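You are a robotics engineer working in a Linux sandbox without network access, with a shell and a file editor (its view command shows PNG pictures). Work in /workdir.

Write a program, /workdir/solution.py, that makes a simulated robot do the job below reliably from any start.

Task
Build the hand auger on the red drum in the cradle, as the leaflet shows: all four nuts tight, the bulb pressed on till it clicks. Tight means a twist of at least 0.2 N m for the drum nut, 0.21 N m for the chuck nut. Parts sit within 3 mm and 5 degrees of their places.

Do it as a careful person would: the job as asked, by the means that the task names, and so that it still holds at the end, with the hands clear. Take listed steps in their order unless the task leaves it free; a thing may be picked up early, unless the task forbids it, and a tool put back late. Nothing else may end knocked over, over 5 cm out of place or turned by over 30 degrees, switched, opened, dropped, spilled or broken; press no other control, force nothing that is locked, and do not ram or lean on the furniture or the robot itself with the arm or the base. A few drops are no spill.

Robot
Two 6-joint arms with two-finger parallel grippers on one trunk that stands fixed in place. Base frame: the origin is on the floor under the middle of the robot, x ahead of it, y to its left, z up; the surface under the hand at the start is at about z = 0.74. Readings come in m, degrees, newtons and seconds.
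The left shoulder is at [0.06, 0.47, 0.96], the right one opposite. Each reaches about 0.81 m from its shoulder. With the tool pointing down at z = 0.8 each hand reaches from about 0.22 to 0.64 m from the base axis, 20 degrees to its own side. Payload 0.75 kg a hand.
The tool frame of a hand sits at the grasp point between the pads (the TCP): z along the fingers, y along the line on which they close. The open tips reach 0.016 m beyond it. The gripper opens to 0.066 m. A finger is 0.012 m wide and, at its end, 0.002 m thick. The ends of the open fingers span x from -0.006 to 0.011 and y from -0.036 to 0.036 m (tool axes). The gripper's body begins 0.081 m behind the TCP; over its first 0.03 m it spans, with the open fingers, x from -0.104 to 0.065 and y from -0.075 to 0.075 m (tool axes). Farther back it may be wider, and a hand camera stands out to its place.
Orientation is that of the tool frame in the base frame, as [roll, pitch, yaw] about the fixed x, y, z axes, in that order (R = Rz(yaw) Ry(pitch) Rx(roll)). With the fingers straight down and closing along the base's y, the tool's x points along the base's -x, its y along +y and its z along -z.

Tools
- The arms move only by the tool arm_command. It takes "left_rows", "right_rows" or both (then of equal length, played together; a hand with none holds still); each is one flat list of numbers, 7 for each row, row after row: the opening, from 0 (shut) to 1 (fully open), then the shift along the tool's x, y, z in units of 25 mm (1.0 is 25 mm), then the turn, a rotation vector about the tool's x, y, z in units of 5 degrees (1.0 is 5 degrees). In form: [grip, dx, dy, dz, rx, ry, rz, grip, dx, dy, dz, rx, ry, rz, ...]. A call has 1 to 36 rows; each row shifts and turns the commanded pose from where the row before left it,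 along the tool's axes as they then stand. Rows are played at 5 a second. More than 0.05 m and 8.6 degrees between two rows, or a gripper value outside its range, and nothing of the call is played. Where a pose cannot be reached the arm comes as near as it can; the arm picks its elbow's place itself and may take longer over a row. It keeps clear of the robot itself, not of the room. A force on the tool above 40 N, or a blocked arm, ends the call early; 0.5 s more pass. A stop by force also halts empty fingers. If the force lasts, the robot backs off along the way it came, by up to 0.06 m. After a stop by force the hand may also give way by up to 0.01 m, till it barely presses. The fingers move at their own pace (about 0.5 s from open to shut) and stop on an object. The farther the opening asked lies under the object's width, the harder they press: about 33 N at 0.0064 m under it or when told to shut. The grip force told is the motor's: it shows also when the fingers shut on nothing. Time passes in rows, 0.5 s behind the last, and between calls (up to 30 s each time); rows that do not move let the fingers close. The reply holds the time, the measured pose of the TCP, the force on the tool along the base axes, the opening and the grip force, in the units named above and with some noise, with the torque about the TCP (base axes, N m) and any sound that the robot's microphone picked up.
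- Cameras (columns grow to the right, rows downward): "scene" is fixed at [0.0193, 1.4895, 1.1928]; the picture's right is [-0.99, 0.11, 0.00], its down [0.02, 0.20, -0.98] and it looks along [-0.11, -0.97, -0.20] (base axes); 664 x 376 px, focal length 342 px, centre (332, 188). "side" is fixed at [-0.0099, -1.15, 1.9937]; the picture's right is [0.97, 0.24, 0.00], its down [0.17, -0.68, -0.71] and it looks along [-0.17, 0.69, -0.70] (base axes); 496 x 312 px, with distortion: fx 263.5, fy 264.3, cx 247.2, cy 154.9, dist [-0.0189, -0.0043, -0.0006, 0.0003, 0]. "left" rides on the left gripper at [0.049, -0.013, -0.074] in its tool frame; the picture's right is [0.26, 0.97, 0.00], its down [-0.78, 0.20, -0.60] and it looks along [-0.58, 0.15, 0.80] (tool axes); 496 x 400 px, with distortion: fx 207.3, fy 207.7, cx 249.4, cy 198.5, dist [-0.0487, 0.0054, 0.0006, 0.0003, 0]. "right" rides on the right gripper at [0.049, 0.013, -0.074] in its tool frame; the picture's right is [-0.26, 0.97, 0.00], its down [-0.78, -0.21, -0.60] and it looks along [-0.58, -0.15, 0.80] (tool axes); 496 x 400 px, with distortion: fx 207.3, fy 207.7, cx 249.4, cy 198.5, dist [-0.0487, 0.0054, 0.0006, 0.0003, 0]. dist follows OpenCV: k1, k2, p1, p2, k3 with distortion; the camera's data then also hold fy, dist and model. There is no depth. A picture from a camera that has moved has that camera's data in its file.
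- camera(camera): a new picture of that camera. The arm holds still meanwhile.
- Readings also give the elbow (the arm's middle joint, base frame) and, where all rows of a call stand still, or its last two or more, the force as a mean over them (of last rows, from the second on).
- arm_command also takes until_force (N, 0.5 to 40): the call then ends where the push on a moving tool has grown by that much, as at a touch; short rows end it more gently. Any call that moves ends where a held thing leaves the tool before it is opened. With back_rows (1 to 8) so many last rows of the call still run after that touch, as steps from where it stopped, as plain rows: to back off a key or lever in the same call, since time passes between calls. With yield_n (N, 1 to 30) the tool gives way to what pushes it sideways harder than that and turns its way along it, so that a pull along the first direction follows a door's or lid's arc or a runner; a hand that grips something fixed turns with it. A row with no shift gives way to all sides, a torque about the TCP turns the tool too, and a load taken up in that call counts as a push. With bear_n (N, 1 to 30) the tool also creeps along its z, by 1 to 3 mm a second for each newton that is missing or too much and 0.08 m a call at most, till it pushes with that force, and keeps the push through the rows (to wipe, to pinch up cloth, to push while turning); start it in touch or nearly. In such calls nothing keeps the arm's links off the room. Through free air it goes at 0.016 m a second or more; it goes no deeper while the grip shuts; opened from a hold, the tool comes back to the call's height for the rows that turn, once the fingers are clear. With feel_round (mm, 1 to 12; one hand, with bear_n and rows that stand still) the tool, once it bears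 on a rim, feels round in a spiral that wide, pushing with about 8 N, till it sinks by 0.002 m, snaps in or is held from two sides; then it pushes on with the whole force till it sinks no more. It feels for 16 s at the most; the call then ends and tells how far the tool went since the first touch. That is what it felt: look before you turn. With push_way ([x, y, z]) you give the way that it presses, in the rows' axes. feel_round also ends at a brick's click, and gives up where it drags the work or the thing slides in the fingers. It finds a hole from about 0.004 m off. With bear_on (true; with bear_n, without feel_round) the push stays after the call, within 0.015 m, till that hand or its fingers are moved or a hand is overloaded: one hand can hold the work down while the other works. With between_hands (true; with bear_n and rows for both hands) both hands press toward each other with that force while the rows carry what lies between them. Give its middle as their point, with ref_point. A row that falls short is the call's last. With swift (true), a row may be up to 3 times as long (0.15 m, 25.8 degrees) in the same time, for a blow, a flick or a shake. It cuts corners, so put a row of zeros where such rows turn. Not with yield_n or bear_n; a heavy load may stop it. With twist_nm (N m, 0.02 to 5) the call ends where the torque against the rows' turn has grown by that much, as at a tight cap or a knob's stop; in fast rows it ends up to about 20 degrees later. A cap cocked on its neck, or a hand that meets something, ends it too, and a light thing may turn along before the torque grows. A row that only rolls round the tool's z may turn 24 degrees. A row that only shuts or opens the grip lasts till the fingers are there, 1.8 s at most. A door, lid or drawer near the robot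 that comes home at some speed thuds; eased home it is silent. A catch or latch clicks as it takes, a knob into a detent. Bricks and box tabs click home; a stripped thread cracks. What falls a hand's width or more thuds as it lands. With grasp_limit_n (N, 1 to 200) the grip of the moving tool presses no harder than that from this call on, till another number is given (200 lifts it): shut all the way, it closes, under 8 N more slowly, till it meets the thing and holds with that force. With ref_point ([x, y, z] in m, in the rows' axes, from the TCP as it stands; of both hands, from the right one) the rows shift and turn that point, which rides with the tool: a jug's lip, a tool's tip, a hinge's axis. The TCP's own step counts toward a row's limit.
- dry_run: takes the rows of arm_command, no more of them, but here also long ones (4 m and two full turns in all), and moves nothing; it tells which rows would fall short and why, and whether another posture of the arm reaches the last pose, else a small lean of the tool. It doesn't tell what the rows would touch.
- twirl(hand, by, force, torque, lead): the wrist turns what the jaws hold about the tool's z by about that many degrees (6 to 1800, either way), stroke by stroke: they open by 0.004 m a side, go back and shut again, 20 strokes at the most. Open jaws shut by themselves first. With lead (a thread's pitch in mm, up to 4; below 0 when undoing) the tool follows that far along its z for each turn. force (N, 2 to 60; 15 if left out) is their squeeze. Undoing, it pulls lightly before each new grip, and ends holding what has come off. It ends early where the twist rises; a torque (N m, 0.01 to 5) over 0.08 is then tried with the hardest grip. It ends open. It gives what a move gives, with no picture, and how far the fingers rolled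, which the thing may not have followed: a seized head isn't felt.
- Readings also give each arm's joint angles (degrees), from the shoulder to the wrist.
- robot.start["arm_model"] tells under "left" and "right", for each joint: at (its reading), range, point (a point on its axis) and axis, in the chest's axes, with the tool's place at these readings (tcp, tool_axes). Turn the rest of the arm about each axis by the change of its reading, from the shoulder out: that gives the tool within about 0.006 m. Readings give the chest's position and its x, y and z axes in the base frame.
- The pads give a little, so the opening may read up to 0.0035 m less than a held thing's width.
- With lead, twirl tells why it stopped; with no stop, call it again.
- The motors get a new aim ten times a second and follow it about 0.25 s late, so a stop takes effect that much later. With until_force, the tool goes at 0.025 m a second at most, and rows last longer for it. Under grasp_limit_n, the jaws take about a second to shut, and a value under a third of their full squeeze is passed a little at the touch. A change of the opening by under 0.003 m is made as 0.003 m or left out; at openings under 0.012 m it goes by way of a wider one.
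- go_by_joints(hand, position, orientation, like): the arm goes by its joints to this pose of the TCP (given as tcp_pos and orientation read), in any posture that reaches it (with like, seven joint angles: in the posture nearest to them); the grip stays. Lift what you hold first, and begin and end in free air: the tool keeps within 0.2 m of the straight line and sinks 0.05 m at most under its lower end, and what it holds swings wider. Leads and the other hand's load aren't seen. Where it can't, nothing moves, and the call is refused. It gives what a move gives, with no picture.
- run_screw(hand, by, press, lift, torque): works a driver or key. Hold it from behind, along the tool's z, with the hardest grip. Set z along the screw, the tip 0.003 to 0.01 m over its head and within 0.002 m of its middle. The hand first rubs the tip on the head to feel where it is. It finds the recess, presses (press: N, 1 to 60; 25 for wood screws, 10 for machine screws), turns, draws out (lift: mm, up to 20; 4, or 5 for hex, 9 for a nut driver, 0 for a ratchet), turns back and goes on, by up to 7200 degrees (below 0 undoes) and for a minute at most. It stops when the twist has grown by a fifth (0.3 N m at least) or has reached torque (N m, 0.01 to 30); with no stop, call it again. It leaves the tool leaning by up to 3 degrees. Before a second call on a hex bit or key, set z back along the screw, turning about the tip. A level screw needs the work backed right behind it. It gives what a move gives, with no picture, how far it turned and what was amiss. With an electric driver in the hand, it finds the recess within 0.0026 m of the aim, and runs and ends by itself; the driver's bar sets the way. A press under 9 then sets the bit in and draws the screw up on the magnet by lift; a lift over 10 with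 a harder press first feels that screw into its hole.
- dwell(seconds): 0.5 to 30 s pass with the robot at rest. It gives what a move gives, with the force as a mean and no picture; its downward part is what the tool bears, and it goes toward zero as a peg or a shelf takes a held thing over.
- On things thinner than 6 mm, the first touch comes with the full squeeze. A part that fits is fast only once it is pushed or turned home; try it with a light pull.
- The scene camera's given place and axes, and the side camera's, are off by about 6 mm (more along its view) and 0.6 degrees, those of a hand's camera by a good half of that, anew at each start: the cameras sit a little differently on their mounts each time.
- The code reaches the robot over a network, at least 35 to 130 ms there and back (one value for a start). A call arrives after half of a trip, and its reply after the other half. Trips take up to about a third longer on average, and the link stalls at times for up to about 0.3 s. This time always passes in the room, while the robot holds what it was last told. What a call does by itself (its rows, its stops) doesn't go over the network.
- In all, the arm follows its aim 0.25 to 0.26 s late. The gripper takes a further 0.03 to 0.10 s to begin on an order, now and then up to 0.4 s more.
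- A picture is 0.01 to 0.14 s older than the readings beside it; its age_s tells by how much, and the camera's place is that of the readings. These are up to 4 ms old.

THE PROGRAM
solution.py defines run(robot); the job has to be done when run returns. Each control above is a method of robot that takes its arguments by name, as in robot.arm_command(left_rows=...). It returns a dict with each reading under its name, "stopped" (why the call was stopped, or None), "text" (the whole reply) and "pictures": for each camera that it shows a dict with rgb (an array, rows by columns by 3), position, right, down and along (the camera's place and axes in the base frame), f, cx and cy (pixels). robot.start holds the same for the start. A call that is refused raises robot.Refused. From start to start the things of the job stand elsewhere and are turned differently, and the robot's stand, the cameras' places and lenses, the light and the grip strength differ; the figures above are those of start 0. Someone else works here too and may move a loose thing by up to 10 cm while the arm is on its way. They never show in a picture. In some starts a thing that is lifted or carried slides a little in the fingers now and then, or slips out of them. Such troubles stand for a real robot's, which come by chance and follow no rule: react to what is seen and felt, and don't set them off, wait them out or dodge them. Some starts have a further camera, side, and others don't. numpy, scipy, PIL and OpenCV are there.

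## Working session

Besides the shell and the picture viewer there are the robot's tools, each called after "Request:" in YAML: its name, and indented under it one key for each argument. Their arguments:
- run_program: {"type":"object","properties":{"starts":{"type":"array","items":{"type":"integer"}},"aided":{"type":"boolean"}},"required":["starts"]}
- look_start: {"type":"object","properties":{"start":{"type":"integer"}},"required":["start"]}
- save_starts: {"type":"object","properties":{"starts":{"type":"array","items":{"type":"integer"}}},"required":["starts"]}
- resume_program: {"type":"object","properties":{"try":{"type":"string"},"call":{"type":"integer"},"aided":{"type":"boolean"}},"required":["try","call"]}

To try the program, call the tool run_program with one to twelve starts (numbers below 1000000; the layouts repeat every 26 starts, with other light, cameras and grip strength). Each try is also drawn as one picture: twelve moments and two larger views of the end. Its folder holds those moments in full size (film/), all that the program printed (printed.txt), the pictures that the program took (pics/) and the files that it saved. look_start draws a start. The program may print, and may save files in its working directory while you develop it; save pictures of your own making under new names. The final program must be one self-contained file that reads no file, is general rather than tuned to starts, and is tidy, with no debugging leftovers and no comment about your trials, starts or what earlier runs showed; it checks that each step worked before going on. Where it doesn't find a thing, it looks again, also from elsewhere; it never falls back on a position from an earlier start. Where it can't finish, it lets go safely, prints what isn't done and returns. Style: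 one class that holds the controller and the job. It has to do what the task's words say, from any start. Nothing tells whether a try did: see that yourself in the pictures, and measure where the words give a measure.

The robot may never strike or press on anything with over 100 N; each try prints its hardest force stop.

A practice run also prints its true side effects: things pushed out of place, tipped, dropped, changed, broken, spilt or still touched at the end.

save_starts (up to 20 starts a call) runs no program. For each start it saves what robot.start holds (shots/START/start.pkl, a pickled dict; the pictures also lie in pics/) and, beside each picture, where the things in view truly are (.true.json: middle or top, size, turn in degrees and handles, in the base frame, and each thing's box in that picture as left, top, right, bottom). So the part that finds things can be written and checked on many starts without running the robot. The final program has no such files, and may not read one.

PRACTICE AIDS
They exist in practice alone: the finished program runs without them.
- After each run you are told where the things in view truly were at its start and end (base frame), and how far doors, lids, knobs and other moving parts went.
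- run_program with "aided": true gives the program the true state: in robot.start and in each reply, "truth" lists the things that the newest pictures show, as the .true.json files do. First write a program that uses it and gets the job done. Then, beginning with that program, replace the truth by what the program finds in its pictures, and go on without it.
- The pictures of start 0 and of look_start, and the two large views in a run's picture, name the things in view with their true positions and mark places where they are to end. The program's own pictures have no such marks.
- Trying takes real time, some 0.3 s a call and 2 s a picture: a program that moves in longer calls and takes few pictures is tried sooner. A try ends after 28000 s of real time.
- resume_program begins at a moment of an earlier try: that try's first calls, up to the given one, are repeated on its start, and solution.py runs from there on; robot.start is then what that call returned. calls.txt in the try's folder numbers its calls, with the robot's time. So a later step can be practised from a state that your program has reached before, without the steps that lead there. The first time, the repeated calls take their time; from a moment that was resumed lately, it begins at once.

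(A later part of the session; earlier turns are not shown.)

Request:
run_program:
  starts: [9,10,11,12,13,14,15,16,17,18,19,20]
  aided: true

```text
start 9: the program ran to its end; ended at 125 s after 74 calls; force stops 0; side effects: none; picture: runs/044_start9/film.png
truly, at the start (base frame, m): cable coil middle [0.573, 0.381, 0.838], turned -103.0 degrees; drum cover middle [0.363, 0.387, 0.804], turned -102.0 degrees; thrust ring middle [0.503, 0.257, 0.744], turned 124.0 degrees; pistol grip middle [0.551, -0.072, 0.763], turned -146.0 degrees; cable collet middle [0.312, 0.201, 0.747], turned -32.0 degrees; drum nut middle [0.307, 0.138, 0.747], turned -27.0 degrees; drum nut middle [0.299, -0.044, 0.756], turned 102.0 degrees; drum nut middle [0.458, 0.04, 0.747], turned -178.0 degrees; chuck nut middle [0.325, 0.063, 0.758], turned 92.0 degrees; auger bulb middle [0.276, 0.085, 0.763], turned -133.0 degrees; auger parts board middle [0.349, -0.094, 0.749], turned -85.0 degrees; auger drum middle [0.488, 0.15, 0.787], turned -90.0 degrees; thick washer middle [0.357, -0.269, 0.758], turned -90.0 degrees; thick washer middle [0.357, -0.323, 0.758], turned -90.0 degrees; short sleeve middle [0.417, -0.323, 0.762], turned -90.0 degrees
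truly, at the end (base frame, m): cable coil middle [0.496, 0.421, 0.838], turned -103.0 degrees; drum cover middle [0.363, 0.387, 0.804], turned -102.0 degrees; thrust ring middle [0.503, 0.257, 0.744], turned 124.0 degrees; pistol grip middle [0.551, -0.072, 0.763], turned -146.0 degrees; drum nut middle [0.458, 0.04, 0.747], turned -178.0 degrees; chuck nut middle [0.325, 0.063, 0.758], turned 92.0 degrees; auger bulb middle [0.276, 0.085, 0.763], turned -133.0 degrees; auger drum middle [0.488, 0.15, 0.787], turned -90.0 degrees; thumb nut middle [0.357, -0.431, 0.756], turned -90.0 degrees; long sleeve middle [0.417, -0.431, 0.766], turned -90.0 degrees; thumb nut middle [0.357, -0.377, 0.756], turned -90.0 degrees; long sleeve middle [0.417, -0.377, 0.766], turned -90.0 degrees; thick washer middle [0.357, -0.323, 0.758], turned -90.0 degrees; sleeve board middle [0.385, -0.35, 0.751], turned -90.0 degrees; short sleeve middle [0.417, -0.323, 0.762], turned -90.0 degrees; auger parts board middle [0.349, -0.094, 0.749], turned -85.0 degrees

start 10: the program ran to its end; ended at 125 s after 82 calls; force stops 0; side effects: none; picture: runs/044_start10/film.png
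truly, at the start (base frame, m): cable coil middle [0.579, 0.143, 0.838], turned 10.0 degrees; drum cover middle [0.363, 0.145, 0.804], turned 13.0 degrees; thrust ring middle [0.594, -0.119, 0.744], turned 150.0 degrees; pistol grip middle [0.565, -0.301, 0.763], turned -55.0 degrees; cable collet middle [0.299, -0.381, 0.748], turned -72.0 degrees; drum nut middle [0.279, -0.113, 0.747], turned 40.0 degrees; drum nut middle [0.465, -0.34, 0.747], turned 137.0 degrees; drum nut middle [0.317, -0.042, 0.747], turned -75.0 degrees; chuck nut middle [0.472, -0.281, 0.758], turned -134.0 degrees; auger bulb middle [0.356, -0.451, 0.763], turned -36.0 degrees; auger drum middle [0.488, -0.1, 0.787], turned -90.0 degrees; auger parts board middle [0.348, -0.3, 0.749], turned -76.0 degrees; thick washer middle [0.357, -0.519, 0.758], turned -90.0 degrees; short sleeve middle [0.417, -0.519, 0.762], turned -90.0 degrees
truly, at the end (base frame, m): cable coil middle [0.579, 0.143, 0.838], turned 10.0 degrees; drum cover middle [0.363, 0.145, 0.804], turned 13.0 degrees; thrust ring middle [0.594, -0.119, 0.744], turned 150.0 degrees; pistol grip middle [0.565, -0.301, 0.763], turned -55.0 degrees; cable collet middle [0.299, -0.381, 0.748], turned -72.0 degrees; drum nut middle [0.279, -0.113, 0.747], turned 40.0 degrees; drum nut middle [0.465, -0.34, 0.747], turned 137.0 degrees; chuck nut middle [0.472, -0.281, 0.758], turned -134.0 degrees; auger bulb middle [0.356, -0.451, 0.763], turned -36.0 degrees; auger drum middle [0.488, -0.1, 0.787], turned -90.0 degrees; thick washer middle [0.357, -0.519, 0.758], turned -90.0 degrees; thick washer middle [0.357, -0.573, 0.758], turned -90.0 degrees; short sleeve middle [0.417, -0.519, 0.762], turned -90.0 degrees; auger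 parts board middle [0.348, -0.3, 0.749], turned -76.0 degrees; short sleeve middle [0.417, -0.573, 0.762], turned -90.0 degrees; thumb nut middle [0.357, -0.627, 0.756], turned -90.0 degrees

start 11: the program ran to its end; ended at 118 s after 70 calls; force stops 0; side effects: none; picture: runs/044_start11/film.png
truly, at the start (base frame, m): cable coil middle [0.557, 0.374, 0.838], turned -92.0 degrees; drum cover middle [0.359, 0.418, 0.804], turned -60.0 degrees; thrust ring middle [0.616, 0.114, 0.744], turned 66.0 degrees; pistol grip middle [0.552, -0.105, 0.763], turned 88.0 degrees; cable collet middle [0.603, 0.21, 0.747], turned 106.0 degrees; drum nut middle [0.377, 0.153, 0.747], turned 179.0 degrees; drum nut middle [0.285, -0.121, 0.747], turned 164.0 degrees; drum nut middle [0.459, -0.041, 0.747], turned 156.0 degrees; chuck nut middle [0.299, 0.184, 0.758], turned 14.0 degrees; auger bulb middle [0.503, 0.05, 0.763], turned -28.0 degrees; auger parts board middle [0.35, -0.015, 0.749], turned -90.0 degrees; thick washer middle [0.357, -0.219, 0.758], turned -90.0 degrees; auger drum middle [0.487, 0.2, 0.787], turned -90.0 degrees; thick washer middle [0.357, -0.273, 0.758], turned -90.0 degrees; sleeve board middle [0.385, -0.3, 0.751], turned -90.0 degrees; thumb nut middle [0.357, -0.327, 0.756], turned -90.0 degrees
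truly, at the end (base frame, m): cable coil middle [0.557, 0.374, 0.838], turned -92.0 degrees; drum cover middle [0.359, 0.418, 0.804], turned -60.0 degrees; thrust ring middle [0.616, 0.114, 0.744], turned 66.0 degrees; pistol grip middle [0.552, -0.105, 0.763], turned 88.0 degrees; drum nut middle [0.285, -0.121, 0.747], turned 164.0 degrees; drum nut middle [0.459, -0.041, 0.747], turned 156.0 degrees; chuck nut middle [0.299, 0.184, 0.758], turned 14.0 degrees; auger bulb middle [0.503, 0.05, 0.763], turned -28.0 degrees; auger drum middle [0.487, 0.2, 0.787], turned -90.0 degrees; thumb nut middle [0.357, -0.381, 0.756], turned -90.0 degrees; auger parts board middle [0.35, -0.015, 0.749], turned -90.0 degrees; long sleeve middle [0.417, -0.381, 0.766], turned -90.0 degrees; thumb nut middle [0.357, -0.327, 0.756], turned -90.0 degrees; long sleeve middle [0.417, -0.327, 0.766], turned -90.0 degrees; cooling fan middle [0.305, -0.65, 0.746], turned -90.0 degrees; thick washer middle [0.357, -0.273, 0.758], turned -90.0 degrees

start 12: the program ran to its end; ended at 121 s after 75 calls; force stops 0; side effects: none; picture: runs/044_start12/film.png
truly, at the start (base frame, m): cable coil middle [0.57, 0.31, 0.838], turned 49.0 degrees; drum cover middle [0.381, 0.344, 0.804], turned -93.0 degrees; thrust ring middle [0.468, -0.025, 0.744], turned -67.0 degrees; pistol grip middle [0.619, 0.134, 0.763], turned -77.0 degrees; cable collet middle [0.462, -0.123, 0.747], turned -168.0 degrees; drum nut middle [0.346, 0.125, 0.747], turned -135.0 degrees; drum nut middle [0.293, -0.23, 0.747], turned 56.0 degrees; drum nut middle [0.468, -0.025, 0.752], turned -11.0 degrees; chuck nut middle [0.311, -0.077, 0.767], turned 76.0 degrees; auger bulb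 middle [0.285, 0.129, 0.763], turned 101.0 degrees; auger drum middle [0.488, 0.1, 0.787], turned -90.0 degrees; auger parts board middle [0.35, -0.115, 0.749], turned -90.0 degrees; thick washer middle [0.357, -0.319, 0.758], turned -90.0 degrees; short sleeve middle [0.417, -0.319, 0.762], turned -90.0 degrees; thick washer middle [0.357, -0.373, 0.758], turned -90.0 degrees; short sleeve middle [0.417, -0.373, 0.762], turned -90.0 degrees
truly, at the end (base frame, m): cable coil middle [0.57, 0.31, 0.838], turned 49.0 degrees; drum cover middle [0.381, 0.344, 0.804], turned -93.0 degrees; thrust ring middle [0.468, -0.025, 0.744], turned -67.0 degrees; pistol grip middle [0.619, 0.134, 0.763], turned -77.0 degrees; cable collet middle [0.462, -0.123, 0.747], turned -168.0 degrees; drum nut middle [0.293, -0.23, 0.747], turned 56.0 degrees; drum nut middle [0.468, -0.025, 0.752], turned -11.0 degrees; chuck nut middle [0.311, -0.077, 0.767], turned 76.0 degrees; auger bulb middle [0.285, 0.129, 0.763], turned 101.0 degrees; auger drum middle [0.488, 0.1, 0.787], turned -90.0 degrees; thumb nut middle [0.357, -0.481, 0.756], turned -90.0 degrees; thumb nut middle [0.357, -0.427, 0.756], turned -90.0 degrees; long sleeve middle [0.417, -0.481, 0.766], turned -90.0 degrees; long sleeve middle [0.417, -0.427, 0.766], turned -90.0 degrees; thick washer middle [0.357, -0.373, 0.758], turned -90.0 degrees; sleeve board middle [0.385, -0.4, 0.751], turned -90.0 degrees

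start 13: the program ran to its end; ended at 122 s after 74 calls; force stops 0; side effects: none; picture: runs/044_start13/film.png
truly, at the start (base frame, m): cable coil middle [0.579, 0.308, 0.838], turned 152.0 degrees; drum cover middle [0.357, 0.276, 0.804], turned -175.0 degrees; thrust ring middle [0.303, 0.036, 0.744], turned -62.0 degrees; pistol grip middle [0.623, -0.241, 0.763], turned 163.0 degrees; cable collet middle [0.369, 0.023, 0.747], turned 172.0 degrees; drum nut middle [0.464, -0.152, 0.756], turned -167.0 degrees; drum nut middle [0.498, -0.315, 0.747], turned -84.0 degrees; drum nut middle [0.602, -0.102, 0.747], turned 47.0 degrees; chuck nut middle [0.291, -0.266, 0.758], turned -160.0 degrees; auger bulb middle [0.307, -0.178, 0.763], turned -119.0 degrees; auger parts board middle [0.41, -0.172, 0.749], turned -87.0 degrees; auger drum middle [0.488, 0.05, 0.787], turned -90.0 degrees; short sleeve middle [0.417, -0.369, 0.762], turned -90.0 degrees; thick washer middle [0.357, -0.369, 0.758], turned -90.0 degrees; short sleeve middle [0.417, -0.423, 0.762], turned -90.0 degrees; thick washer middle [0.357, -0.423, 0.758], turned -90.0 degrees
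truly, at the end (base frame, m): cable coil middle [0.579, 0.308, 0.838], turned 152.0 degrees; drum cover middle [0.357, 0.276, 0.804], turned -175.0 degrees; thrust ring middle [0.303, 0.036, 0.744], turned -62.0 degrees; pistol grip middle [0.623, -0.241, 0.763], turned 163.0 degrees; drum nut middle [0.464, -0.152, 0.756], turned -167.0 degrees; drum nut middle [0.498, -0.315, 0.747], turned -84.0 degrees; drum nut middle [0.602, -0.102, 0.747], turned 47.0 degrees; chuck nut middle [0.291, -0.266, 0.758], turned -160.0 degrees; auger bulb middle [0.307, -0.178, 0.763], turned -119.0 degrees; auger drum middle [0.488, 0.05, 0.787], turned -90.0 degrees; thumb nut middle [0.357, -0.477, 0.756], turned -90.0 degrees; thick washer middle [0.357, -0.423, 0.758], turned -90.0 degrees; thumb nut middle [0.357, -0.531, 0.756], turned -90.0 degrees; long sleeve middle [0.417, -0.477, 0.766], turned -90.0 degrees; thick washer middle [0.357, -0.369, 0.758], turned -90.0 degrees; short sleeve middle [0.417, -0.423, 0.762], turned -90.0 degrees

start 14: the program ran to its end; ended at 113 s after 68 calls; force stops 0; side effects: none; picture: runs/044_start14/film.png
truly, at the start (base frame, m): cable coil middle [0.631, 0.38, 0.838], turned 25.0 degrees; drum cover middle [0.444, 0.43, 0.804], turned -176.0 degrees; thrust ring middle [0.613, 0.098, 0.744], turned -116.0 degrees; pistol grip middle [0.635, -0.046, 0.763], turned 145.0 degrees; cable collet middle [0.535, -0.158, 0.747], turned -86.0 degrees; drum nut middle [0.303, -0.022, 0.747], turned -73.0 degrees; drum nut middle [0.394, 0.055, 0.756], turned 43.0 degrees; drum nut middle [0.449, -0.159, 0.747], turned 97.0 degrees; chuck nut middle [0.391, 0.185, 0.758], turned -136.0 degrees; auger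 bulb middle [0.662, 0.242, 0.763], turned 157.0 degrees; auger parts board middle [0.425, -0.015, 0.749], turned -77.0 degrees; thick washer middle [0.407, -0.219, 0.758], turned -90.0 degrees; short sleeve middle [0.467, -0.219, 0.762], turned -90.0 degrees; auger drum middle [0.538, 0.2, 0.787], turned -90.0 degrees; thick washer middle [0.407, -0.273, 0.758], turned -90.0 degrees; sleeve board middle [0.435, -0.3, 0.751], turned -90.0 degrees
truly, at the end (base frame, m): cable coil middle [0.631, 0.38, 0.838], turned 25.0 degrees; drum cover middle [0.444, 0.43, 0.804], turned -176.0 degrees; thrust ring middle [0.613, 0.098, 0.744], turned -116.0 degrees; pistol grip middle [0.635, -0.046, 0.763], turned 145.0 degrees; cable collet middle [0.535, -0.158, 0.747], turned -86.0 degrees; drum nut middle [0.449, -0.159, 0.747], turned 97.0 degrees; chuck nut middle [0.391, 0.185, 0.758], turned -136.0 degrees; auger bulb middle [0.662, 0.242, 0.763], turned 157.0 degrees; auger drum middle [0.538, 0.2, 0.787], turned -90.0 degrees; auger parts board middle [0.425, -0.015, 0.749], turned -77.0 degrees; thumb nut middle [0.407, -0.381, 0.756], turned -90.0 degrees; long sleeve middle [0.467, -0.381, 0.766], turned -90.0 degrees; thumb nut middle [0.407, -0.327, 0.756], turned -90.0 degrees; long sleeve middle [0.467, -0.327, 0.766], turned -90.0 degrees; cooling fan middle [0.355, -0.65, 0.746], turned -90.0 degrees; thick washer middle [0.407, -0.273, 0.758], turned -90.0 degrees

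start 15: the program ran to its end; ended at 119 s after 74 calls; force stops 0; side effects: none; picture: runs/044_start15/film.png
truly, at the start (base frame, m): cable coil middle [0.575, 0.281, 0.838], turned -178.0 degrees; drum cover middle [0.356, 0.376, 0.804], turned -110.0 degrees; thrust ring middle [0.534, -0.085, 0.744], turned 137.0 degrees; pistol grip middle [0.699, -0.129, 0.763], turned -123.0 degrees; cable collet middle [0.562, -0.208, 0.747], turned 60.0 degrees; drum nut middle [0.374, 0.076, 0.747], turned 154.0 degrees; drum nut middle [0.325, 0.105, 0.747], turned 7.0 degrees; chuck nut middle [0.366, 0.164, 0.758], turned 101.0 degrees; auger bulb middle [0.613, 0.062, 0.763], turned 119.0 degrees; auger parts board middle [0.35, -0.115, 0.749], turned -90.0 degrees; short sleeve middle [0.417, -0.319, 0.762], turned -90.0 degrees; thick washer middle [0.357, -0.319, 0.758], turned -90.0 degrees; short sleeve middle [0.417, -0.373, 0.762], turned -90.0 degrees; thick washer middle [0.357, -0.373, 0.758], turned -90.0 degrees; sleeve board middle [0.385, -0.4, 0.751], turned -90.0 degrees; long sleeve middle [0.417, -0.427, 0.766], turned -90.0 degrees
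truly, at the end (base frame, m): cable coil middle [0.575, 0.281, 0.838], turned -178.0 degrees; drum cover middle [0.356, 0.376, 0.804], turned -110.0 degrees; thrust ring middle [0.534, -0.085, 0.744], turned 137.0 degrees; pistol grip middle [0.699, -0.129, 0.763], turned -123.0 degrees; drum nut middle [0.374, 0.076, 0.747], turned 154.0 degrees; drum nut middle [0.528, -0.021, 0.747], turned -12.0 degrees; chuck nut middle [0.366, 0.164, 0.758], turned 101.0 degrees; auger bulb middle [0.613, 0.062, 0.763], turned 119.0 degrees; auger drum middle [0.487, 0.1, 0.787], turned -90.0 degrees; thumb nut middle [0.357, -0.481, 0.756], turned -90.0 degrees; thumb nut middle [0.357, -0.427, 0.756], turned -90.0 degrees; long sleeve middle [0.417, -0.481, 0.766], turned -90.0 degrees; long sleeve middle [0.417, -0.427, 0.766], turned -90.0 degrees; thick washer middle [0.357, -0.373, 0.758], turned -90.0 degrees; sleeve board middle [0.385, -0.4, 0.751], turned -90.0 degrees; short sleeve middle [0.417, -0.373, 0.762], turned -90.0 degrees

start 16: the program ran to its end; ended at 116 s after 72 calls; force stops 0; side effects: none; picture: runs/044_start16/film.png
truly, at the start (base frame, m): cable coil middle [0.611, 0.325, 0.838], turned 0.0 degrees; drum cover middle [0.404, 0.257, 0.804], turned 173.0 degrees; thrust ring middle [0.343, 0.063, 0.744], turned 131.0 degrees; pistol grip middle [0.544, -0.124, 0.763], turned 94.0 degrees; cable collet middle [0.328, -0.145, 0.747], turned -131.0 degrees; drum nut middle [0.419, -0.148, 0.756], turned 64.0 degrees; drum nut middle [0.385, -0.295, 0.747], turned 175.0 degrees; drum nut middle [0.583, -0.243, 0.747], turned -1.0 degrees; chuck nut middle [0.42, 0.034, 0.758], turned -75.0 degrees; auger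 bulb middle [0.384, 0.13, 0.763], turned 166.0 degrees; auger parts board middle [0.407, -0.167, 0.749], turned -91.0 degrees; auger drum middle [0.537, 0.05, 0.787], turned -90.0 degrees; thick washer middle [0.407, -0.369, 0.758], turned -90.0 degrees; thick washer middle [0.407, -0.423, 0.758], turned -90.0 degrees; sleeve board middle [0.435, -0.45, 0.751], turned -90.0 degrees
truly, at the end (base frame, m): cable coil middle [0.611, 0.325, 0.838], turned 0.0 degrees; drum cover middle [0.404, 0.257, 0.804], turned 173.0 degrees; thrust ring middle [0.343, 0.063, 0.744], turned 131.0 degrees; pistol grip middle [0.544, -0.124, 0.763], turned 94.0 degrees; cable collet middle [0.328, -0.145, 0.747], turned -131.0 degrees; drum nut middle [0.419, -0.148, 0.756], turned 64.0 degrees; drum nut middle [0.385, -0.295, 0.747], turned 175.0 degrees; chuck nut middle [0.42, 0.034, 0.758], turned -75.0 degrees; auger bulb middle [0.384, 0.13, 0.763], turned 166.0 degrees; auger drum middle [0.537, 0.05, 0.787], turned -90.0 degrees; thumb nut middle [0.407, -0.477, 0.756], turned -90.0 degrees; thick washer middle [0.407, -0.423, 0.758], turned -90.0 degrees; thumb nut middle [0.407, -0.531, 0.756], turned -90.0 degrees; thick washer middle [0.407, -0.369, 0.758], turned -90.0 degrees; auger parts board middle [0.407, -0.167, 0.749], turned -91.0 degrees; long sleeve middle [0.467, -0.477, 0.766], turned -90.0 degrees

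start 17: the program ran to its end; ended at 129 s after 76 calls; force stops 0; side effects: none; picture: runs/044_start17/film.png
truly, at the start (base frame, m): cable coil middle [0.606, 0.293, 0.838], turned 166.0 degrees; drum cover middle [0.403, 0.356, 0.804], turned 97.0 degrees; thrust ring middle [0.354, 0.179, 0.744], turned -28.0 degrees; pistol grip middle [0.635, -0.116, 0.763], turned 75.0 degrees; cable collet middle [0.521, -0.069, 0.747], turned -163.0 degrees; drum nut middle [0.354, 0.021, 0.747], turned 113.0 degrees; drum nut middle [0.523, -0.147, 0.747], turned -113.0 degrees; drum nut middle [0.379, 0.098, 0.747], turned -149.0 degrees; chuck nut middle [0.661, 0.121, 0.758], turned 61.0 degrees; auger bulb middle [0.365, -0.25, 0.763], turned -59.0 degrees; auger parts board middle [0.4, -0.115, 0.749], turned -90.0 degrees; auger drum middle [0.538, 0.1, 0.787], turned -90.0 degrees; thick washer middle [0.407, -0.319, 0.758], turned -90.0 degrees; short sleeve middle [0.467, -0.319, 0.762], turned -90.0 degrees; thick washer middle [0.407, -0.373, 0.758], turned -90.0 degrees; short sleeve middle [0.467, -0.373, 0.762], turned -90.0 degrees
truly, at the end (base frame, m): cable coil middle [0.606, 0.293, 0.838], turned 166.0 degrees; drum cover middle [0.403, 0.356, 0.804], turned 97.0 degrees; thrust ring middle [0.354, 0.179, 0.744], turned -28.0 degrees; pistol grip middle [0.635, -0.116, 0.763], turned 75.0 degrees; cable collet middle [0.521, -0.069, 0.747], turned -163.0 degrees; drum nut middle [0.523, -0.147, 0.747], turned -113.0 degrees; chuck nut middle [0.661, 0.121, 0.758], turned 61.0 degrees; auger bulb middle [0.365, -0.25, 0.763], turned -59.0 degrees; auger drum middle [0.538, 0.1, 0.787], turned -90.0 degrees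; thumb nut middle [0.407, -0.481, 0.756], turned -90.0 degrees; thumb nut middle [0.407, -0.427, 0.756], turned -90.0 degrees; auger parts board middle [0.4, -0.115, 0.749], turned -90.0 degrees; thick washer middle [0.407, -0.373, 0.758], turned -90.0 degrees; long sleeve middle [0.467, -0.481, 0.766], turned -90.0 degrees; long sleeve middle [0.467, -0.427, 0.766], turned -90.0 degrees; sleeve board middle [0.435, -0.4, 0.751], turned -90.0 degrees

start 18: the program ran to its end; ended at 121 s after 74 calls; force stops 0; side effects: none; picture: runs/044_start18/film.png
truly, at the start (base frame, m): cable coil middle [0.563, 0.362, 0.838], turned 3.0 degrees; drum cover middle [0.373, 0.396, 0.804], turned 12.0 degrees; thrust ring middle [0.339, 0.218, 0.744], turned 156.0 degrees; pistol grip middle [0.613, 0.206, 0.763], turned 93.0 degrees; cable collet middle [0.567, -0.027, 0.747], turned 127.0 degrees; drum nut middle [0.278, 0.06, 0.747], turned 45.0 degrees; drum nut middle [0.353, -0.194, 0.747], turned 109.0 degrees; chuck nut middle [0.519, 0.012, 0.758], turned 9.0 degrees; auger bulb middle [0.27, -0.088, 0.763], turned -151.0 degrees; auger parts board middle [0.35, -0.065, 0.749], turned -90.0 degrees; thick washer middle [0.357, -0.269, 0.758], turned -90.0 degrees; short sleeve middle [0.417, -0.269, 0.762], turned -90.0 degrees; thick washer middle [0.357, -0.323, 0.758], turned -90.0 degrees; auger drum middle [0.487, 0.15, 0.787], turned -90.0 degrees; short sleeve middle [0.417, -0.323, 0.762], turned -90.0 degrees; sleeve board middle [0.385, -0.35, 0.751], turned -90.0 degrees
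truly, at the end (base frame, m): cable coil middle [0.563, 0.362, 0.838], turned 3.0 degrees; drum cover middle [0.373, 0.396, 0.804], turned 12.0 degrees; thrust ring middle [0.339, 0.218, 0.744], turned 156.0 degrees; pistol grip middle [0.613, 0.206, 0.763], turned 93.0 degrees; cable collet middle [0.567, -0.027, 0.747], turned 127.0 degrees; drum nut middle [0.353, -0.194, 0.747], turned 109.0 degrees; drum nut middle [0.448, 0.0, 0.747], turned -61.0 degrees; chuck nut middle [0.519, 0.012, 0.758], turned 9.0 degrees; auger bulb middle [0.27, -0.088, 0.763], turned -151.0 degrees; auger drum middle [0.487, 0.15, 0.787], turned -90.0 degrees; thumb nut middle [0.357, -0.431, 0.756], turned -90.0 degrees; long sleeve middle [0.417, -0.431, 0.766], turned -90.0 degrees; thumb nut middle [0.357, -0.377, 0.756], turned -90.0 degrees; long sleeve middle [0.417, -0.377, 0.766], turned -90.0 degrees; auger parts board middle [0.35, -0.065, 0.749], turned -90.0 degrees; thick washer middle [0.357, -0.323, 0.758], turned -90.0 degrees

start 19: the program ran to its end; ended at 127 s after 77 calls; force stops 0; side effects: none; picture: runs/044_start19/film.png
truly, at the start (base frame, m): cable coil middle [0.564, 0.251, 0.838], turned -78.0 degrees; drum cover middle [0.372, 0.22, 0.804], turned -2.0 degrees; thrust ring middle [0.523, 0.105, 0.744], turned -145.0 degrees; pistol grip middle [0.511, -0.195, 0.763], turned -121.0 degrees; cable collet middle [0.431, -0.26, 0.756], turned 2.0 degrees; drum nut middle [0.601, -0.134, 0.747], turned -137.0 degrees; drum nut middle [0.369, -0.009, 0.747], turned -123.0 degrees; drum nut middle [0.267, -0.29, 0.747], turned -23.0 degrees; chuck nut middle [0.617, -0.257, 0.758], turned -39.0 degrees; auger bulb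 middle [0.318, -0.359, 0.763], turned -72.0 degrees; cooling fan middle [0.305, -0.85, 0.746], turned -90.0 degrees; thumb nut middle [0.357, -0.581, 0.756], turned -90.0 degrees; long sleeve middle [0.417, -0.581, 0.766], turned -90.0 degrees; auger drum middle [0.487, 0.0, 0.787], turned -90.0 degrees; bearing board middle [0.4, -0.905, 0.75], turned -90.0 degrees; thumb nut middle [0.357, -0.527, 0.756], turned -90.0 degrees
truly, at the end (base frame, m): cable coil middle [0.564, 0.251, 0.838], turned -78.0 degrees; drum cover middle [0.372, 0.22, 0.804], turned -2.0 degrees; thrust ring middle [0.523, 0.105, 0.744], turned -145.0 degrees; pistol grip middle [0.511, -0.195, 0.763], turned -121.0 degrees; cable collet middle [0.431, -0.26, 0.756], turned 2.0 degrees; drum nut middle [0.601, -0.134, 0.747], turned -137.0 degrees; drum nut middle [0.369, -0.009, 0.747], turned -123.0 degrees; drum nut middle [0.267, -0.29, 0.747], turned -23.0 degrees; chuck nut middle [0.617, -0.257, 0.758], turned -39.0 degrees; auger bulb middle [0.318, -0.359, 0.763], turned -72.0 degrees; auger drum middle [0.487, 0.0, 0.787], turned -90.0 degrees; thick washer middle [0.357, -0.473, 0.758], turned -90.0 degrees; thick washer middle [0.357, -0.419, 0.758], turned -90.0 degrees; thumb nut middle [0.357, -0.527, 0.756], turned -90.0 degrees; short sleeve middle [0.417, -0.473, 0.762], turned -90.0 degrees; long sleeve middle [0.417, -0.527, 0.766], turned -90.0 degrees

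start 20: the program ran to its end; ended at 130 s after 76 calls; force stops 0; side effects: none; picture: runs/044_start20/film.png
truly, at the start (base frame, m): cable coil middle [0.542, 0.186, 0.838], turned -123.0 degrees; drum cover middle [0.338, 0.22, 0.804], turned 6.0 degrees; thrust ring middle [0.578, -0.315, 0.744], turned 42.0 degrees; pistol grip middle [0.513, -0.165, 0.763], turned -52.0 degrees; cable collet middle [0.702, -0.265, 0.747], turned -38.0 degrees; drum nut middle [0.425, -0.172, 0.747], turned -159.0 degrees; drum nut middle [0.391, -0.332, 0.747], turned 102.0 degrees; drum nut middle [0.352, 0.064, 0.747], turned 71.0 degrees; chuck nut middle [0.283, -0.344, 0.758], turned -99.0 degrees; auger bulb middle [0.322, -0.073, 0.763], turned 18.0 degrees; auger drum middle [0.488, 0.0, 0.787], turned -90.0 degrees; short sleeve middle [0.417, -0.419, 0.762], turned -90.0 degrees; thick washer middle [0.357, -0.419, 0.758], turned -90.0 degrees; short sleeve middle [0.417, -0.473, 0.762], turned -90.0 degrees; thick washer middle [0.357, -0.473, 0.758], turned -90.0 degrees; long sleeve middle [0.417, -0.527, 0.766], turned -90.0 degrees
truly, at the end (base frame, m): cable coil middle [0.542, 0.186, 0.838], turned -123.0 degrees; drum cover middle [0.338, 0.22, 0.804], turned 6.0 degrees; thrust ring middle [0.578, -0.315, 0.744], turned 42.0 degrees; pistol grip middle [0.513, -0.165, 0.763], turned -52.0 degrees; cable collet middle [0.702, -0.265, 0.747], turned -38.0 degrees; drum nut middle [0.425, -0.172, 0.747], turned -159.0 degrees; drum nut middle [0.391, -0.332, 0.747], turned 102.0 degrees; chuck nut middle [0.283, -0.344, 0.758], turned -99.0 degrees; auger bulb middle [0.322, -0.073, 0.763], turned 18.0 degrees; auger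 drum middle [0.488, 0.0, 0.787], turned -90.0 degrees; thick washer middle [0.357, -0.473, 0.758], turned -90.0 degrees; thick washer middle [0.357, -0.419, 0.758], turned -90.0 degrees; thumb nut middle [0.357, -0.527, 0.756], turned -90.0 degrees; short sleeve middle [0.417, -0.473, 0.762], turned -90.0 degrees; long sleeve middle [0.417, -0.527, 0.766], turned -90.0 degrees; short sleeve middle [0.417, -0.419, 0.762], turned -90.0 degrees
```

Request:
run_program:
  starts: [5,21,22,23,24,25]
  aided: true

```text
start 5: the program ran to its end; ended at 128 s after 74 calls; force stops 0; side effects: none; picture: runs/045_start5/film.png
truly, at the start (base frame, m): cable coil middle [0.529, 0.358, 0.838], turned 170.0 degrees; drum cover middle [0.33, 0.414, 0.804], turned 60.0 degrees; thrust ring middle [0.499, 0.017, 0.744], turned -148.0 degrees; pistol grip middle [0.571, 0.177, 0.763], turned 104.0 degrees; cable collet middle [0.297, 0.001, 0.747], turned 1.0 degrees; drum nut middle [0.278, 0.218, 0.747], turned 85.0 degrees; drum nut middle [0.312, 0.096, 0.747], turned -128.0 degrees; drum nut middle [0.286, -0.14, 0.747], turned 150.0 degrees; chuck nut middle [0.499, -0.168, 0.758], turned 169.0 degrees; auger bulb middle [0.384, 0.022, 0.772], turned 163.0 degrees; auger parts board middle [0.388, -0.06, 0.749], turned -94.0 degrees; auger drum middle [0.437, 0.15, 0.787], turned -90.0 degrees; short sleeve middle [0.367, -0.269, 0.762], turned -90.0 degrees; thick washer middle [0.307, -0.269, 0.758], turned -90.0 degrees; short sleeve middle [0.367, -0.323, 0.762], turned -90.0 degrees; thick washer middle [0.307, -0.323, 0.758], turned -90.0 degrees
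truly, at the end (base frame, m): cable coil middle [0.529, 0.358, 0.838], turned 170.0 degrees; drum cover middle [0.33, 0.414, 0.804], turned 60.0 degrees; thrust ring middle [0.499, 0.017, 0.744], turned -148.0 degrees; pistol grip middle [0.571, 0.177, 0.763], turned 104.0 degrees; cable collet middle [0.297, 0.001, 0.747], turned 1.0 degrees; drum nut middle [0.286, -0.14, 0.747], turned 150.0 degrees; chuck nut middle [0.499, -0.168, 0.758], turned 169.0 degrees; auger bulb middle [0.384, 0.022, 0.772], turned 163.0 degrees; auger drum middle [0.437, 0.15, 0.787], turned -90.0 degrees; long sleeve middle [0.367, -0.431, 0.766], turned -90.0 degrees; thumb nut middle [0.307, -0.431, 0.756], turned -90.0 degrees; long sleeve middle [0.367, -0.377, 0.766], turned -90.0 degrees; thumb nut middle [0.307, -0.377, 0.756], turned -90.0 degrees; auger parts board middle [0.388, -0.06, 0.749], turned -94.0 degrees; thick washer middle [0.307, -0.323, 0.758], turned -90.0 degrees; short sleeve middle [0.367, -0.323, 0.762], turned -90.0 degrees
truly, parts that move: light switch rocker turns from -7 (shut) to 7 (open) degrees: 7 at the start, 7 to 7 on the way, 7 at the end

start 21: the program ran to its end; ended at 117 s after 73 calls; force stops 0; side effects: none; picture: runs/045_start21/film.png
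truly, at the start (base frame, m): cable coil middle [0.578, 0.294, 0.838], turned -97.0 degrees; drum cover middle [0.359, 0.271, 0.804], turned -96.0 degrees; thrust ring middle [0.553, 0.154, 0.744], turned -106.0 degrees; pistol grip middle [0.616, -0.114, 0.763], turned -157.0 degrees; cable collet middle [0.493, -0.239, 0.747], turned 17.0 degrees; drum nut middle [0.503, -0.133, 0.747], turned -151.0 degrees; drum nut middle [0.379, 0.039, 0.747], turned 24.0 degrees; drum nut middle [0.366, -0.026, 0.747], turned 68.0 degrees; chuck nut middle [0.334, -0.303, 0.758], turned 49.0 degrees; auger bulb middle [0.31, -0.117, 0.763], turned -45.0 degrees; auger parts board middle [0.4, -0.165, 0.749], turned -90.0 degrees; auger drum middle [0.538, 0.05, 0.787], turned -90.0 degrees; thick washer middle [0.407, -0.369, 0.758], turned -90.0 degrees; short sleeve middle [0.467, -0.369, 0.762], turned -90.0 degrees; thick washer middle [0.407, -0.423, 0.758], turned -90.0 degrees; short sleeve middle [0.467, -0.423, 0.762], turned -90.0 degrees
truly, at the end (base frame, m): cable coil middle [0.578, 0.294, 0.838], turned -97.0 degrees; drum cover middle [0.359, 0.271, 0.804], turned -96.0 degrees; thrust ring middle [0.553, 0.154, 0.744], turned -106.0 degrees; pistol grip middle [0.616, -0.114, 0.763], turned -157.0 degrees; cable collet middle [0.493, -0.239, 0.747], turned 17.0 degrees; drum nut middle [0.503, -0.133, 0.747], turned -151.0 degrees; drum nut middle [0.379, 0.039, 0.747], turned 24.0 degrees; drum nut middle [0.366, -0.026, 0.747], turned 68.0 degrees; chuck nut middle [0.334, -0.303, 0.758], turned 49.0 degrees; auger bulb middle [0.31, -0.117, 0.763], turned -45.0 degrees; auger drum middle [0.538, 0.05, 0.787], turned -90.0 degrees; thumb nut middle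 [0.407, -0.477, 0.756], turned -90.0 degrees; thick washer middle [0.407, -0.423, 0.758], turned -90.0 degrees; thumb nut middle [0.407, -0.531, 0.756], turned -90.0 degrees; thick washer middle [0.407, -0.369, 0.758], turned -90.0 degrees; long sleeve middle [0.467, -0.477, 0.766], turned -90.0 degrees

start 22: the program ran to its end; ended at 112 s after 70 calls; force stops 0; side effects: none; picture: runs/045_start22/film.png
truly, at the start (base frame, m): cable coil middle [0.615, 0.335, 0.838], turned -120.0 degrees; drum cover middle [0.398, 0.361, 0.804], turned -146.0 degrees; thrust ring middle [0.512, -0.019, 0.744], turned 78.0 degrees; pistol grip middle [0.621, -0.141, 0.763], turned 96.0 degrees; cable collet middle [0.393, 0.195, 0.747], turned 98.0 degrees; drum nut middle [0.362, 0.066, 0.747], turned -171.0 degrees; drum nut middle [0.424, -0.197, 0.747], turned -46.0 degrees; drum nut middle [0.362, -0.199, 0.747], turned 101.0 degrees; chuck nut middle [0.55, -0.131, 0.758], turned -73.0 degrees; auger bulb middle [0.323, -0.082, 0.763], turned 93.0 degrees; auger parts board middle [0.4, -0.065, 0.749], turned -90.0 degrees; thick washer middle [0.407, -0.269, 0.758], turned -90.0 degrees; short sleeve middle [0.467, -0.269, 0.762], turned -90.0 degrees; auger drum middle [0.538, 0.15, 0.787], turned -90.0 degrees; thick washer middle [0.407, -0.323, 0.758], turned -90.0 degrees; short sleeve middle [0.467, -0.323, 0.762], turned -90.0 degrees
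truly, at the end (base frame, m): cable coil middle [0.615, 0.335, 0.838], turned -120.0 degrees; drum cover middle [0.398, 0.361, 0.804], turned -146.0 degrees; thrust ring middle [0.512, -0.019, 0.744], turned 78.0 degrees; pistol grip middle [0.621, -0.141, 0.763], turned 96.0 degrees; drum nut middle [0.424, -0.197, 0.747], turned -46.0 degrees; drum nut middle [0.362, -0.199, 0.747], turned 101.0 degrees; chuck nut middle [0.55, -0.131, 0.758], turned -73.0 degrees; auger bulb middle [0.323, -0.082, 0.763], turned 93.0 degrees; auger drum middle [0.538, 0.15, 0.787], turned -90.0 degrees; thumb nut middle [0.407, -0.431, 0.756], turned -90.0 degrees; auger parts board middle [0.4, -0.065, 0.749], turned -90.0 degrees; thumb nut middle [0.407, -0.377, 0.756], turned -90.0 degrees; long sleeve middle [0.467, -0.431, 0.766], turned -90.0 degrees; thick washer middle [0.407, -0.323, 0.758], turned -90.0 degrees; long sleeve middle [0.467, -0.377, 0.766], turned -90.0 degrees; sleeve board middle [0.435, -0.35, 0.751], turned -90.0 degrees

start 23: the program ran to its end; ended at 127 s after 74 calls; force stops 0; side effects: none; picture: runs/045_start23/film.png
truly, at the start (base frame, m): cable coil middle [0.563, 0.284, 0.838], turned 126.0 degrees; drum cover middle [0.373, 0.236, 0.804], turned -1.0 degrees; thrust ring middle [0.607, -0.166, 0.744], turned 14.0 degrees; pistol grip middle [0.54, -0.282, 0.763], turned 67.0 degrees; cable collet middle [0.364, 0.051, 0.747], turned 100.0 degrees; drum nut middle [0.536, -0.112, 0.747], turned -82.0 degrees; drum nut middle [0.464, -0.173, 0.747], turned -71.0 degrees; drum nut middle [0.406, -0.286, 0.747], turned -151.0 degrees; chuck nut middle [0.35, 0.108, 0.758], turned -9.0 degrees; auger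 bulb middle [0.325, 0.006, 0.763], turned -81.0 degrees; auger drum middle [0.488, 0.05, 0.787], turned -90.0 degrees; auger parts board middle [0.35, -0.165, 0.749], turned -90.0 degrees; thick washer middle [0.357, -0.369, 0.758], turned -90.0 degrees; short sleeve middle [0.417, -0.369, 0.762], turned -90.0 degrees
truly, at the end (base frame, m): cable coil middle [0.563, 0.284, 0.838], turned 126.0 degrees; drum cover middle [0.373, 0.236, 0.804], turned -1.0 degrees; thrust ring middle [0.607, -0.166, 0.744], turned 14.0 degrees; pistol grip middle [0.54, -0.282, 0.763], turned 67.0 degrees; drum nut middle [0.536, -0.112, 0.747], turned -82.0 degrees; drum nut middle [0.464, -0.173, 0.747], turned -71.0 degrees; drum nut middle [0.406, -0.286, 0.747], turned -151.0 degrees; chuck nut middle [0.35, 0.108, 0.758], turned -9.0 degrees; auger bulb middle [0.325, 0.006, 0.763], turned -81.0 degrees; auger drum middle [0.488, 0.05, 0.787], turned -90.0 degrees; thumb nut middle [0.357, -0.477, 0.756], turned -90.0 degrees; thumb nut middle [0.357, -0.531, 0.756], turned -90.0 degrees; thick washer middle [0.357, -0.423, 0.758], turned -90.0 degrees; long sleeve middle [0.417, -0.477, 0.766], turned -90.0 degrees; long sleeve middle [0.417, -0.531, 0.766], turned -90.0 degrees; short sleeve middle [0.417, -0.423, 0.762], turned -90.0 degrees

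start 24: the program ran to its end; ended at 127 s after 76 calls; force stops 0; side effects: none; picture: runs/045_start24/film.png
truly, at the start (base frame, m): cable coil middle [0.554, 0.212, 0.838], turned 31.0 degrees; drum cover middle [0.343, 0.231, 0.804], turned 114.0 degrees; thrust ring middle [0.35, 0.061, 0.744], turned 50.0 degrees; pistol grip middle [0.482, -0.181, 0.763], turned 84.0 degrees; cable collet middle [0.461, -0.323, 0.747], turned 174.0 degrees; drum nut middle [0.359, -0.227, 0.756], turned 77.0 degrees; drum nut middle [0.616, -0.074, 0.747], turned 90.0 degrees; drum nut middle [0.345, -0.342, 0.747], turned -14.0 degrees; chuck nut middle [0.286, -0.04, 0.758], turned 92.0 degrees; auger bulb middle [0.365, -0.069, 0.763], turned 30.0 degrees; auger drum middle [0.488, 0.0, 0.787], turned -90.0 degrees; auger parts board middle [0.35, -0.215, 0.749], turned -90.0 degrees; thick washer middle [0.357, -0.419, 0.758], turned -90.0 degrees; short sleeve middle [0.417, -0.419, 0.762], turned -90.0 degrees; thick washer middle [0.357, -0.473, 0.758], turned -90.0 degrees
truly, at the end (base frame, m): cable coil middle [0.554, 0.212, 0.838], turned 31.0 degrees; drum cover middle [0.343, 0.231, 0.804], turned 114.0 degrees; thrust ring middle [0.35, 0.061, 0.744], turned 50.0 degrees; pistol grip middle [0.482, -0.181, 0.763], turned 84.0 degrees; cable collet middle [0.461, -0.323, 0.747], turned 174.0 degrees; drum nut middle [0.359, -0.227, 0.756], turned 77.0 degrees; drum nut middle [0.616, -0.074, 0.747], turned 90.0 degrees; drum nut middle [0.345, -0.342, 0.747], turned -14.0 degrees; chuck nut middle [0.286, -0.04, 0.758], turned 92.0 degrees; auger bulb middle [0.365, -0.069, 0.763], turned 30.0 degrees; auger drum middle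 [0.488, 0.0, 0.787], turned -90.0 degrees; thick washer middle [0.357, -0.473, 0.758], turned -90.0 degrees; thick washer middle [0.357, -0.419, 0.758], turned -90.0 degrees; thumb nut middle [0.357, -0.527, 0.756], turned -90.0 degrees; short sleeve middle [0.417, -0.473, 0.762], turned -90.0 degrees; long sleeve middle [0.417, -0.527, 0.766], turned -90.0 degrees

start 25: the program ran to its end; ended at 123 s after 80 calls; force stops 0; side effects: none; picture: runs/045_start25/film.png
truly, at the start (base frame, m): cable coil middle [0.674, 0.179, 0.838], turned -13.0 degrees; drum cover middle [0.484, 0.197, 0.804], turned -174.0 degrees; thrust ring middle [0.405, 0.001, 0.744], turned 91.0 degrees; pistol grip middle [0.723, -0.228, 0.763], turned -92.0 degrees; cable collet middle [0.478, -0.065, 0.747], turned 127.0 degrees; drum nut middle [0.617, -0.267, 0.747], turned 157.0 degrees; drum nut middle [0.458, 0.056, 0.747], turned -132.0 degrees; chuck nut middle [0.549, -0.24, 0.756], turned 94.0 degrees; auger bulb middle [0.433, -0.355, 0.763], turned 123.0 degrees; auger parts board middle [0.45, -0.215, 0.749], turned -90.0 degrees; auger drum middle [0.588, 0.0, 0.787], turned -90.0 degrees; short sleeve middle [0.517, -0.419, 0.762], turned -90.0 degrees
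truly, at the end (base frame, m): cable coil middle [0.674, 0.179, 0.838], turned -13.0 degrees; drum cover middle [0.484, 0.197, 0.804], turned -174.0 degrees; thrust ring middle [0.405, 0.001, 0.744], turned 91.0 degrees; pistol grip middle [0.723, -0.228, 0.763], turned -92.0 degrees; cable collet middle [0.478, -0.065, 0.747], turned 127.0 degrees; drum nut middle [0.617, -0.267, 0.747], turned 157.0 degrees; drum nut middle [0.477, -0.02, 0.747], turned 176.0 degrees; chuck nut middle [0.549, -0.24, 0.756], turned 94.0 degrees; auger bulb middle [0.433, -0.355, 0.763], turned 123.0 degrees; auger drum middle [0.588, 0.0, 0.787], turned -90.0 degrees; auger parts board middle [0.45, -0.215, 0.749], turned -90.0 degrees; thick washer middle [0.457, -0.473, 0.758], turned -90.0 degrees; thumb nut middle [0.457, -0.527, 0.756], turned -90.0 degrees; thick washer middle [0.457, -0.419, 0.758], turned -90.0 degrees; thumb nut middle [0.457, -0.581, 0.756], turned -90.0 degrees; sleeve board middle [0.485, -0.5, 0.751], turned -90.0 degrees
```

```bash
cd /workdir; for d in runs/04[45]*; do echo $d $(grep -c nut $d/out.txt) $(tail -n 4 $d/out.txt | head -1 | cut -c1-150); done
```

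```text
runs/044_start10 1 [82 125s 109 10] [ 0.24 0.18 -0.05 1.37 2.21 2.21] [ 0.1 -1.83 -0.58] [ 0.24 -0.07 0.01] [474.49 -96.16 803.06] 0.5164042347298297 15 0.83267268
runs/044_start11 1 [70 117s 98 7] [-0.85 -0.53 0.77 3.68 -2.13 4.22] [-0.55 -1.82 -1.77] [ 0.06 -0.09 0.02] [479.26 204.18 803.46] 0.44300908332410593 13 1.032388025
runs/044_start12 1 [75 121s 104 9] [-1.32 -0.56 0.26 4.7 0.42 -2.71] [-0.5 -1.1 -4.91] [ 0.05 0.37 -0.02] [473.7 104.14 803.16] 0.5696248859834743 15 0.840925622
runs/044_start13 1 [74 122s 101 9] [-0.12 -0.3 -0.37 0.83 2.34 2.65] [ 0.72 -1.4 -4.16] [0.17 0.15 0.02] [471.78 50.34 803.22] 0.6711303282989631 15 0.917209358212
runs/044_start14 1 [68 113s 94 8] [ 0.06 -0.5 0.22 -2.1 -1.06 5.35] [-0.49 0.49 -3.22] [0.18 0.17 0.03] [524.11 194.48 803.32] -0.6019934425661362 12 0.828136219594
runs/044_start15 1 [74 119s 105 9] [-1.34 -0.48 -0.36 3.4 -0.47 -2.69] [-2.03 -0.43 -6.16] [-0.11 0.44 -0.02] [476.12 99.37 803.21] 0.12373780060089001 12 0.67201441
runs/044_start16 1 [72 116s 96 7] [-0.17 0.06 -0.19 3.59 1.77 1.97] [ 0.7 -6.08 -2.8 ] [-0.03 0.22 0.01] [526.67 54.99 803.33] 0.5852393371669787 13 1.6319956733
runs/044_start17 1 [76 129s 101 10] [ 0.24 -0.1 -0.13 0.83 0.79 2.75] [-0.89 0.36 -2.64] [0.11 0.1 0.02] [524.81 106.09 802.95] 0.6842956804408895 15 0.91178379879
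runs/044_start18 1 [74 120s 102 9] [ 0.75 -0.23 0.16 -3.2 -0.29 0.91] [ 0.05 0.36 -1.73] [0.1 0.07 0.01] [473.76 146.85 802.76] -0.13184108088411212 15 0.9530353151
runs/044_start19 1 [77 127s 102 11] [-0.31 0.06 -0.81 2.17 2.57 0.11] [ 0.27 -1.38 -4.93] [ 0.01 -0.08 0. ] [473.89 2.46 803.39] 0.43417769639268583 16 0.7146352
runs/044_start20 1 [76 130s 100 10] [ 0.21 -0.4 0.05 -2.53 -0.35 2.05] [ 0.42 -0.2 -2.6 ] [0.24 0.04 0.01] [472.55 -5.94 803.11] -0.43552872620301447 16 0.813662216
runs/044_start9 1 [74 125s 99 10] [-0.46 -0.53 0.15 1.38 0.13 1.87] [-0.71 -2.39 -4.17] [0.16 0.19 0.01] [473.51 148.66 803.16] 0.15966265714441186 15 0.78976971550
runs/045_start21 1 [73 117s 82 9] [ 0.36 -0.55 -0.11 -1.82 0.03 -3.19] [-0.08 0.27 -4.63] [ 0.34 0.18 -0.02] [523.99 47.3 803.36] 0.12241726989204015 15 0.824917750
runs/045_start22 1 [70 112s 76 8] [ 0.46 -0.22 -0.47 -0.33 0.76 -2.35] [ 0.77 -1.22 -4.67] [ 0.17 0.37 -0.02] [527.83 151.76 803.06] 0.6467453889714762 13 0.8351554156
runs/045_start23 1 [74 127s 89 10] [ 0.53 -0.36 0.11 -2.06 1.15 2.52] [-0.49 2.46 -2.59] [0.12 0.02 0.02] [469.83 50.24 803.14] 0.20023866469799143 14 0.82744009272
runs/045_start24 1 [76 127s 89 10] [-1. -0.15 -0.09 1. -2.23 0.99] [-1.33 -2.5 -2.19] [0.21 0.16 0.01] [476.45 -6.71 803.12] -0.5621930118473983 16 1.00060584342
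runs/045_start25 1 [80 123s 87 9] [ 1.04 -0.06 -0.79 -1.87 2.65 0.22] [ 0.74 1.17 -3.32] [ 0.47 -0.13 0. ] [574.25 3.85 803.14] 0.8447467824679051 14 0.8540504094
runs/045_start5 1 [74 128s 88 9] [-2.35 -0.09 -0.13 5.7 -1.68 0.14] [-3.01 -2.12 -2.84] [0.04 0.14 0. ] [424.98 149.13 802.9 ] -0.1772078824521422 13 1.306778894371
```

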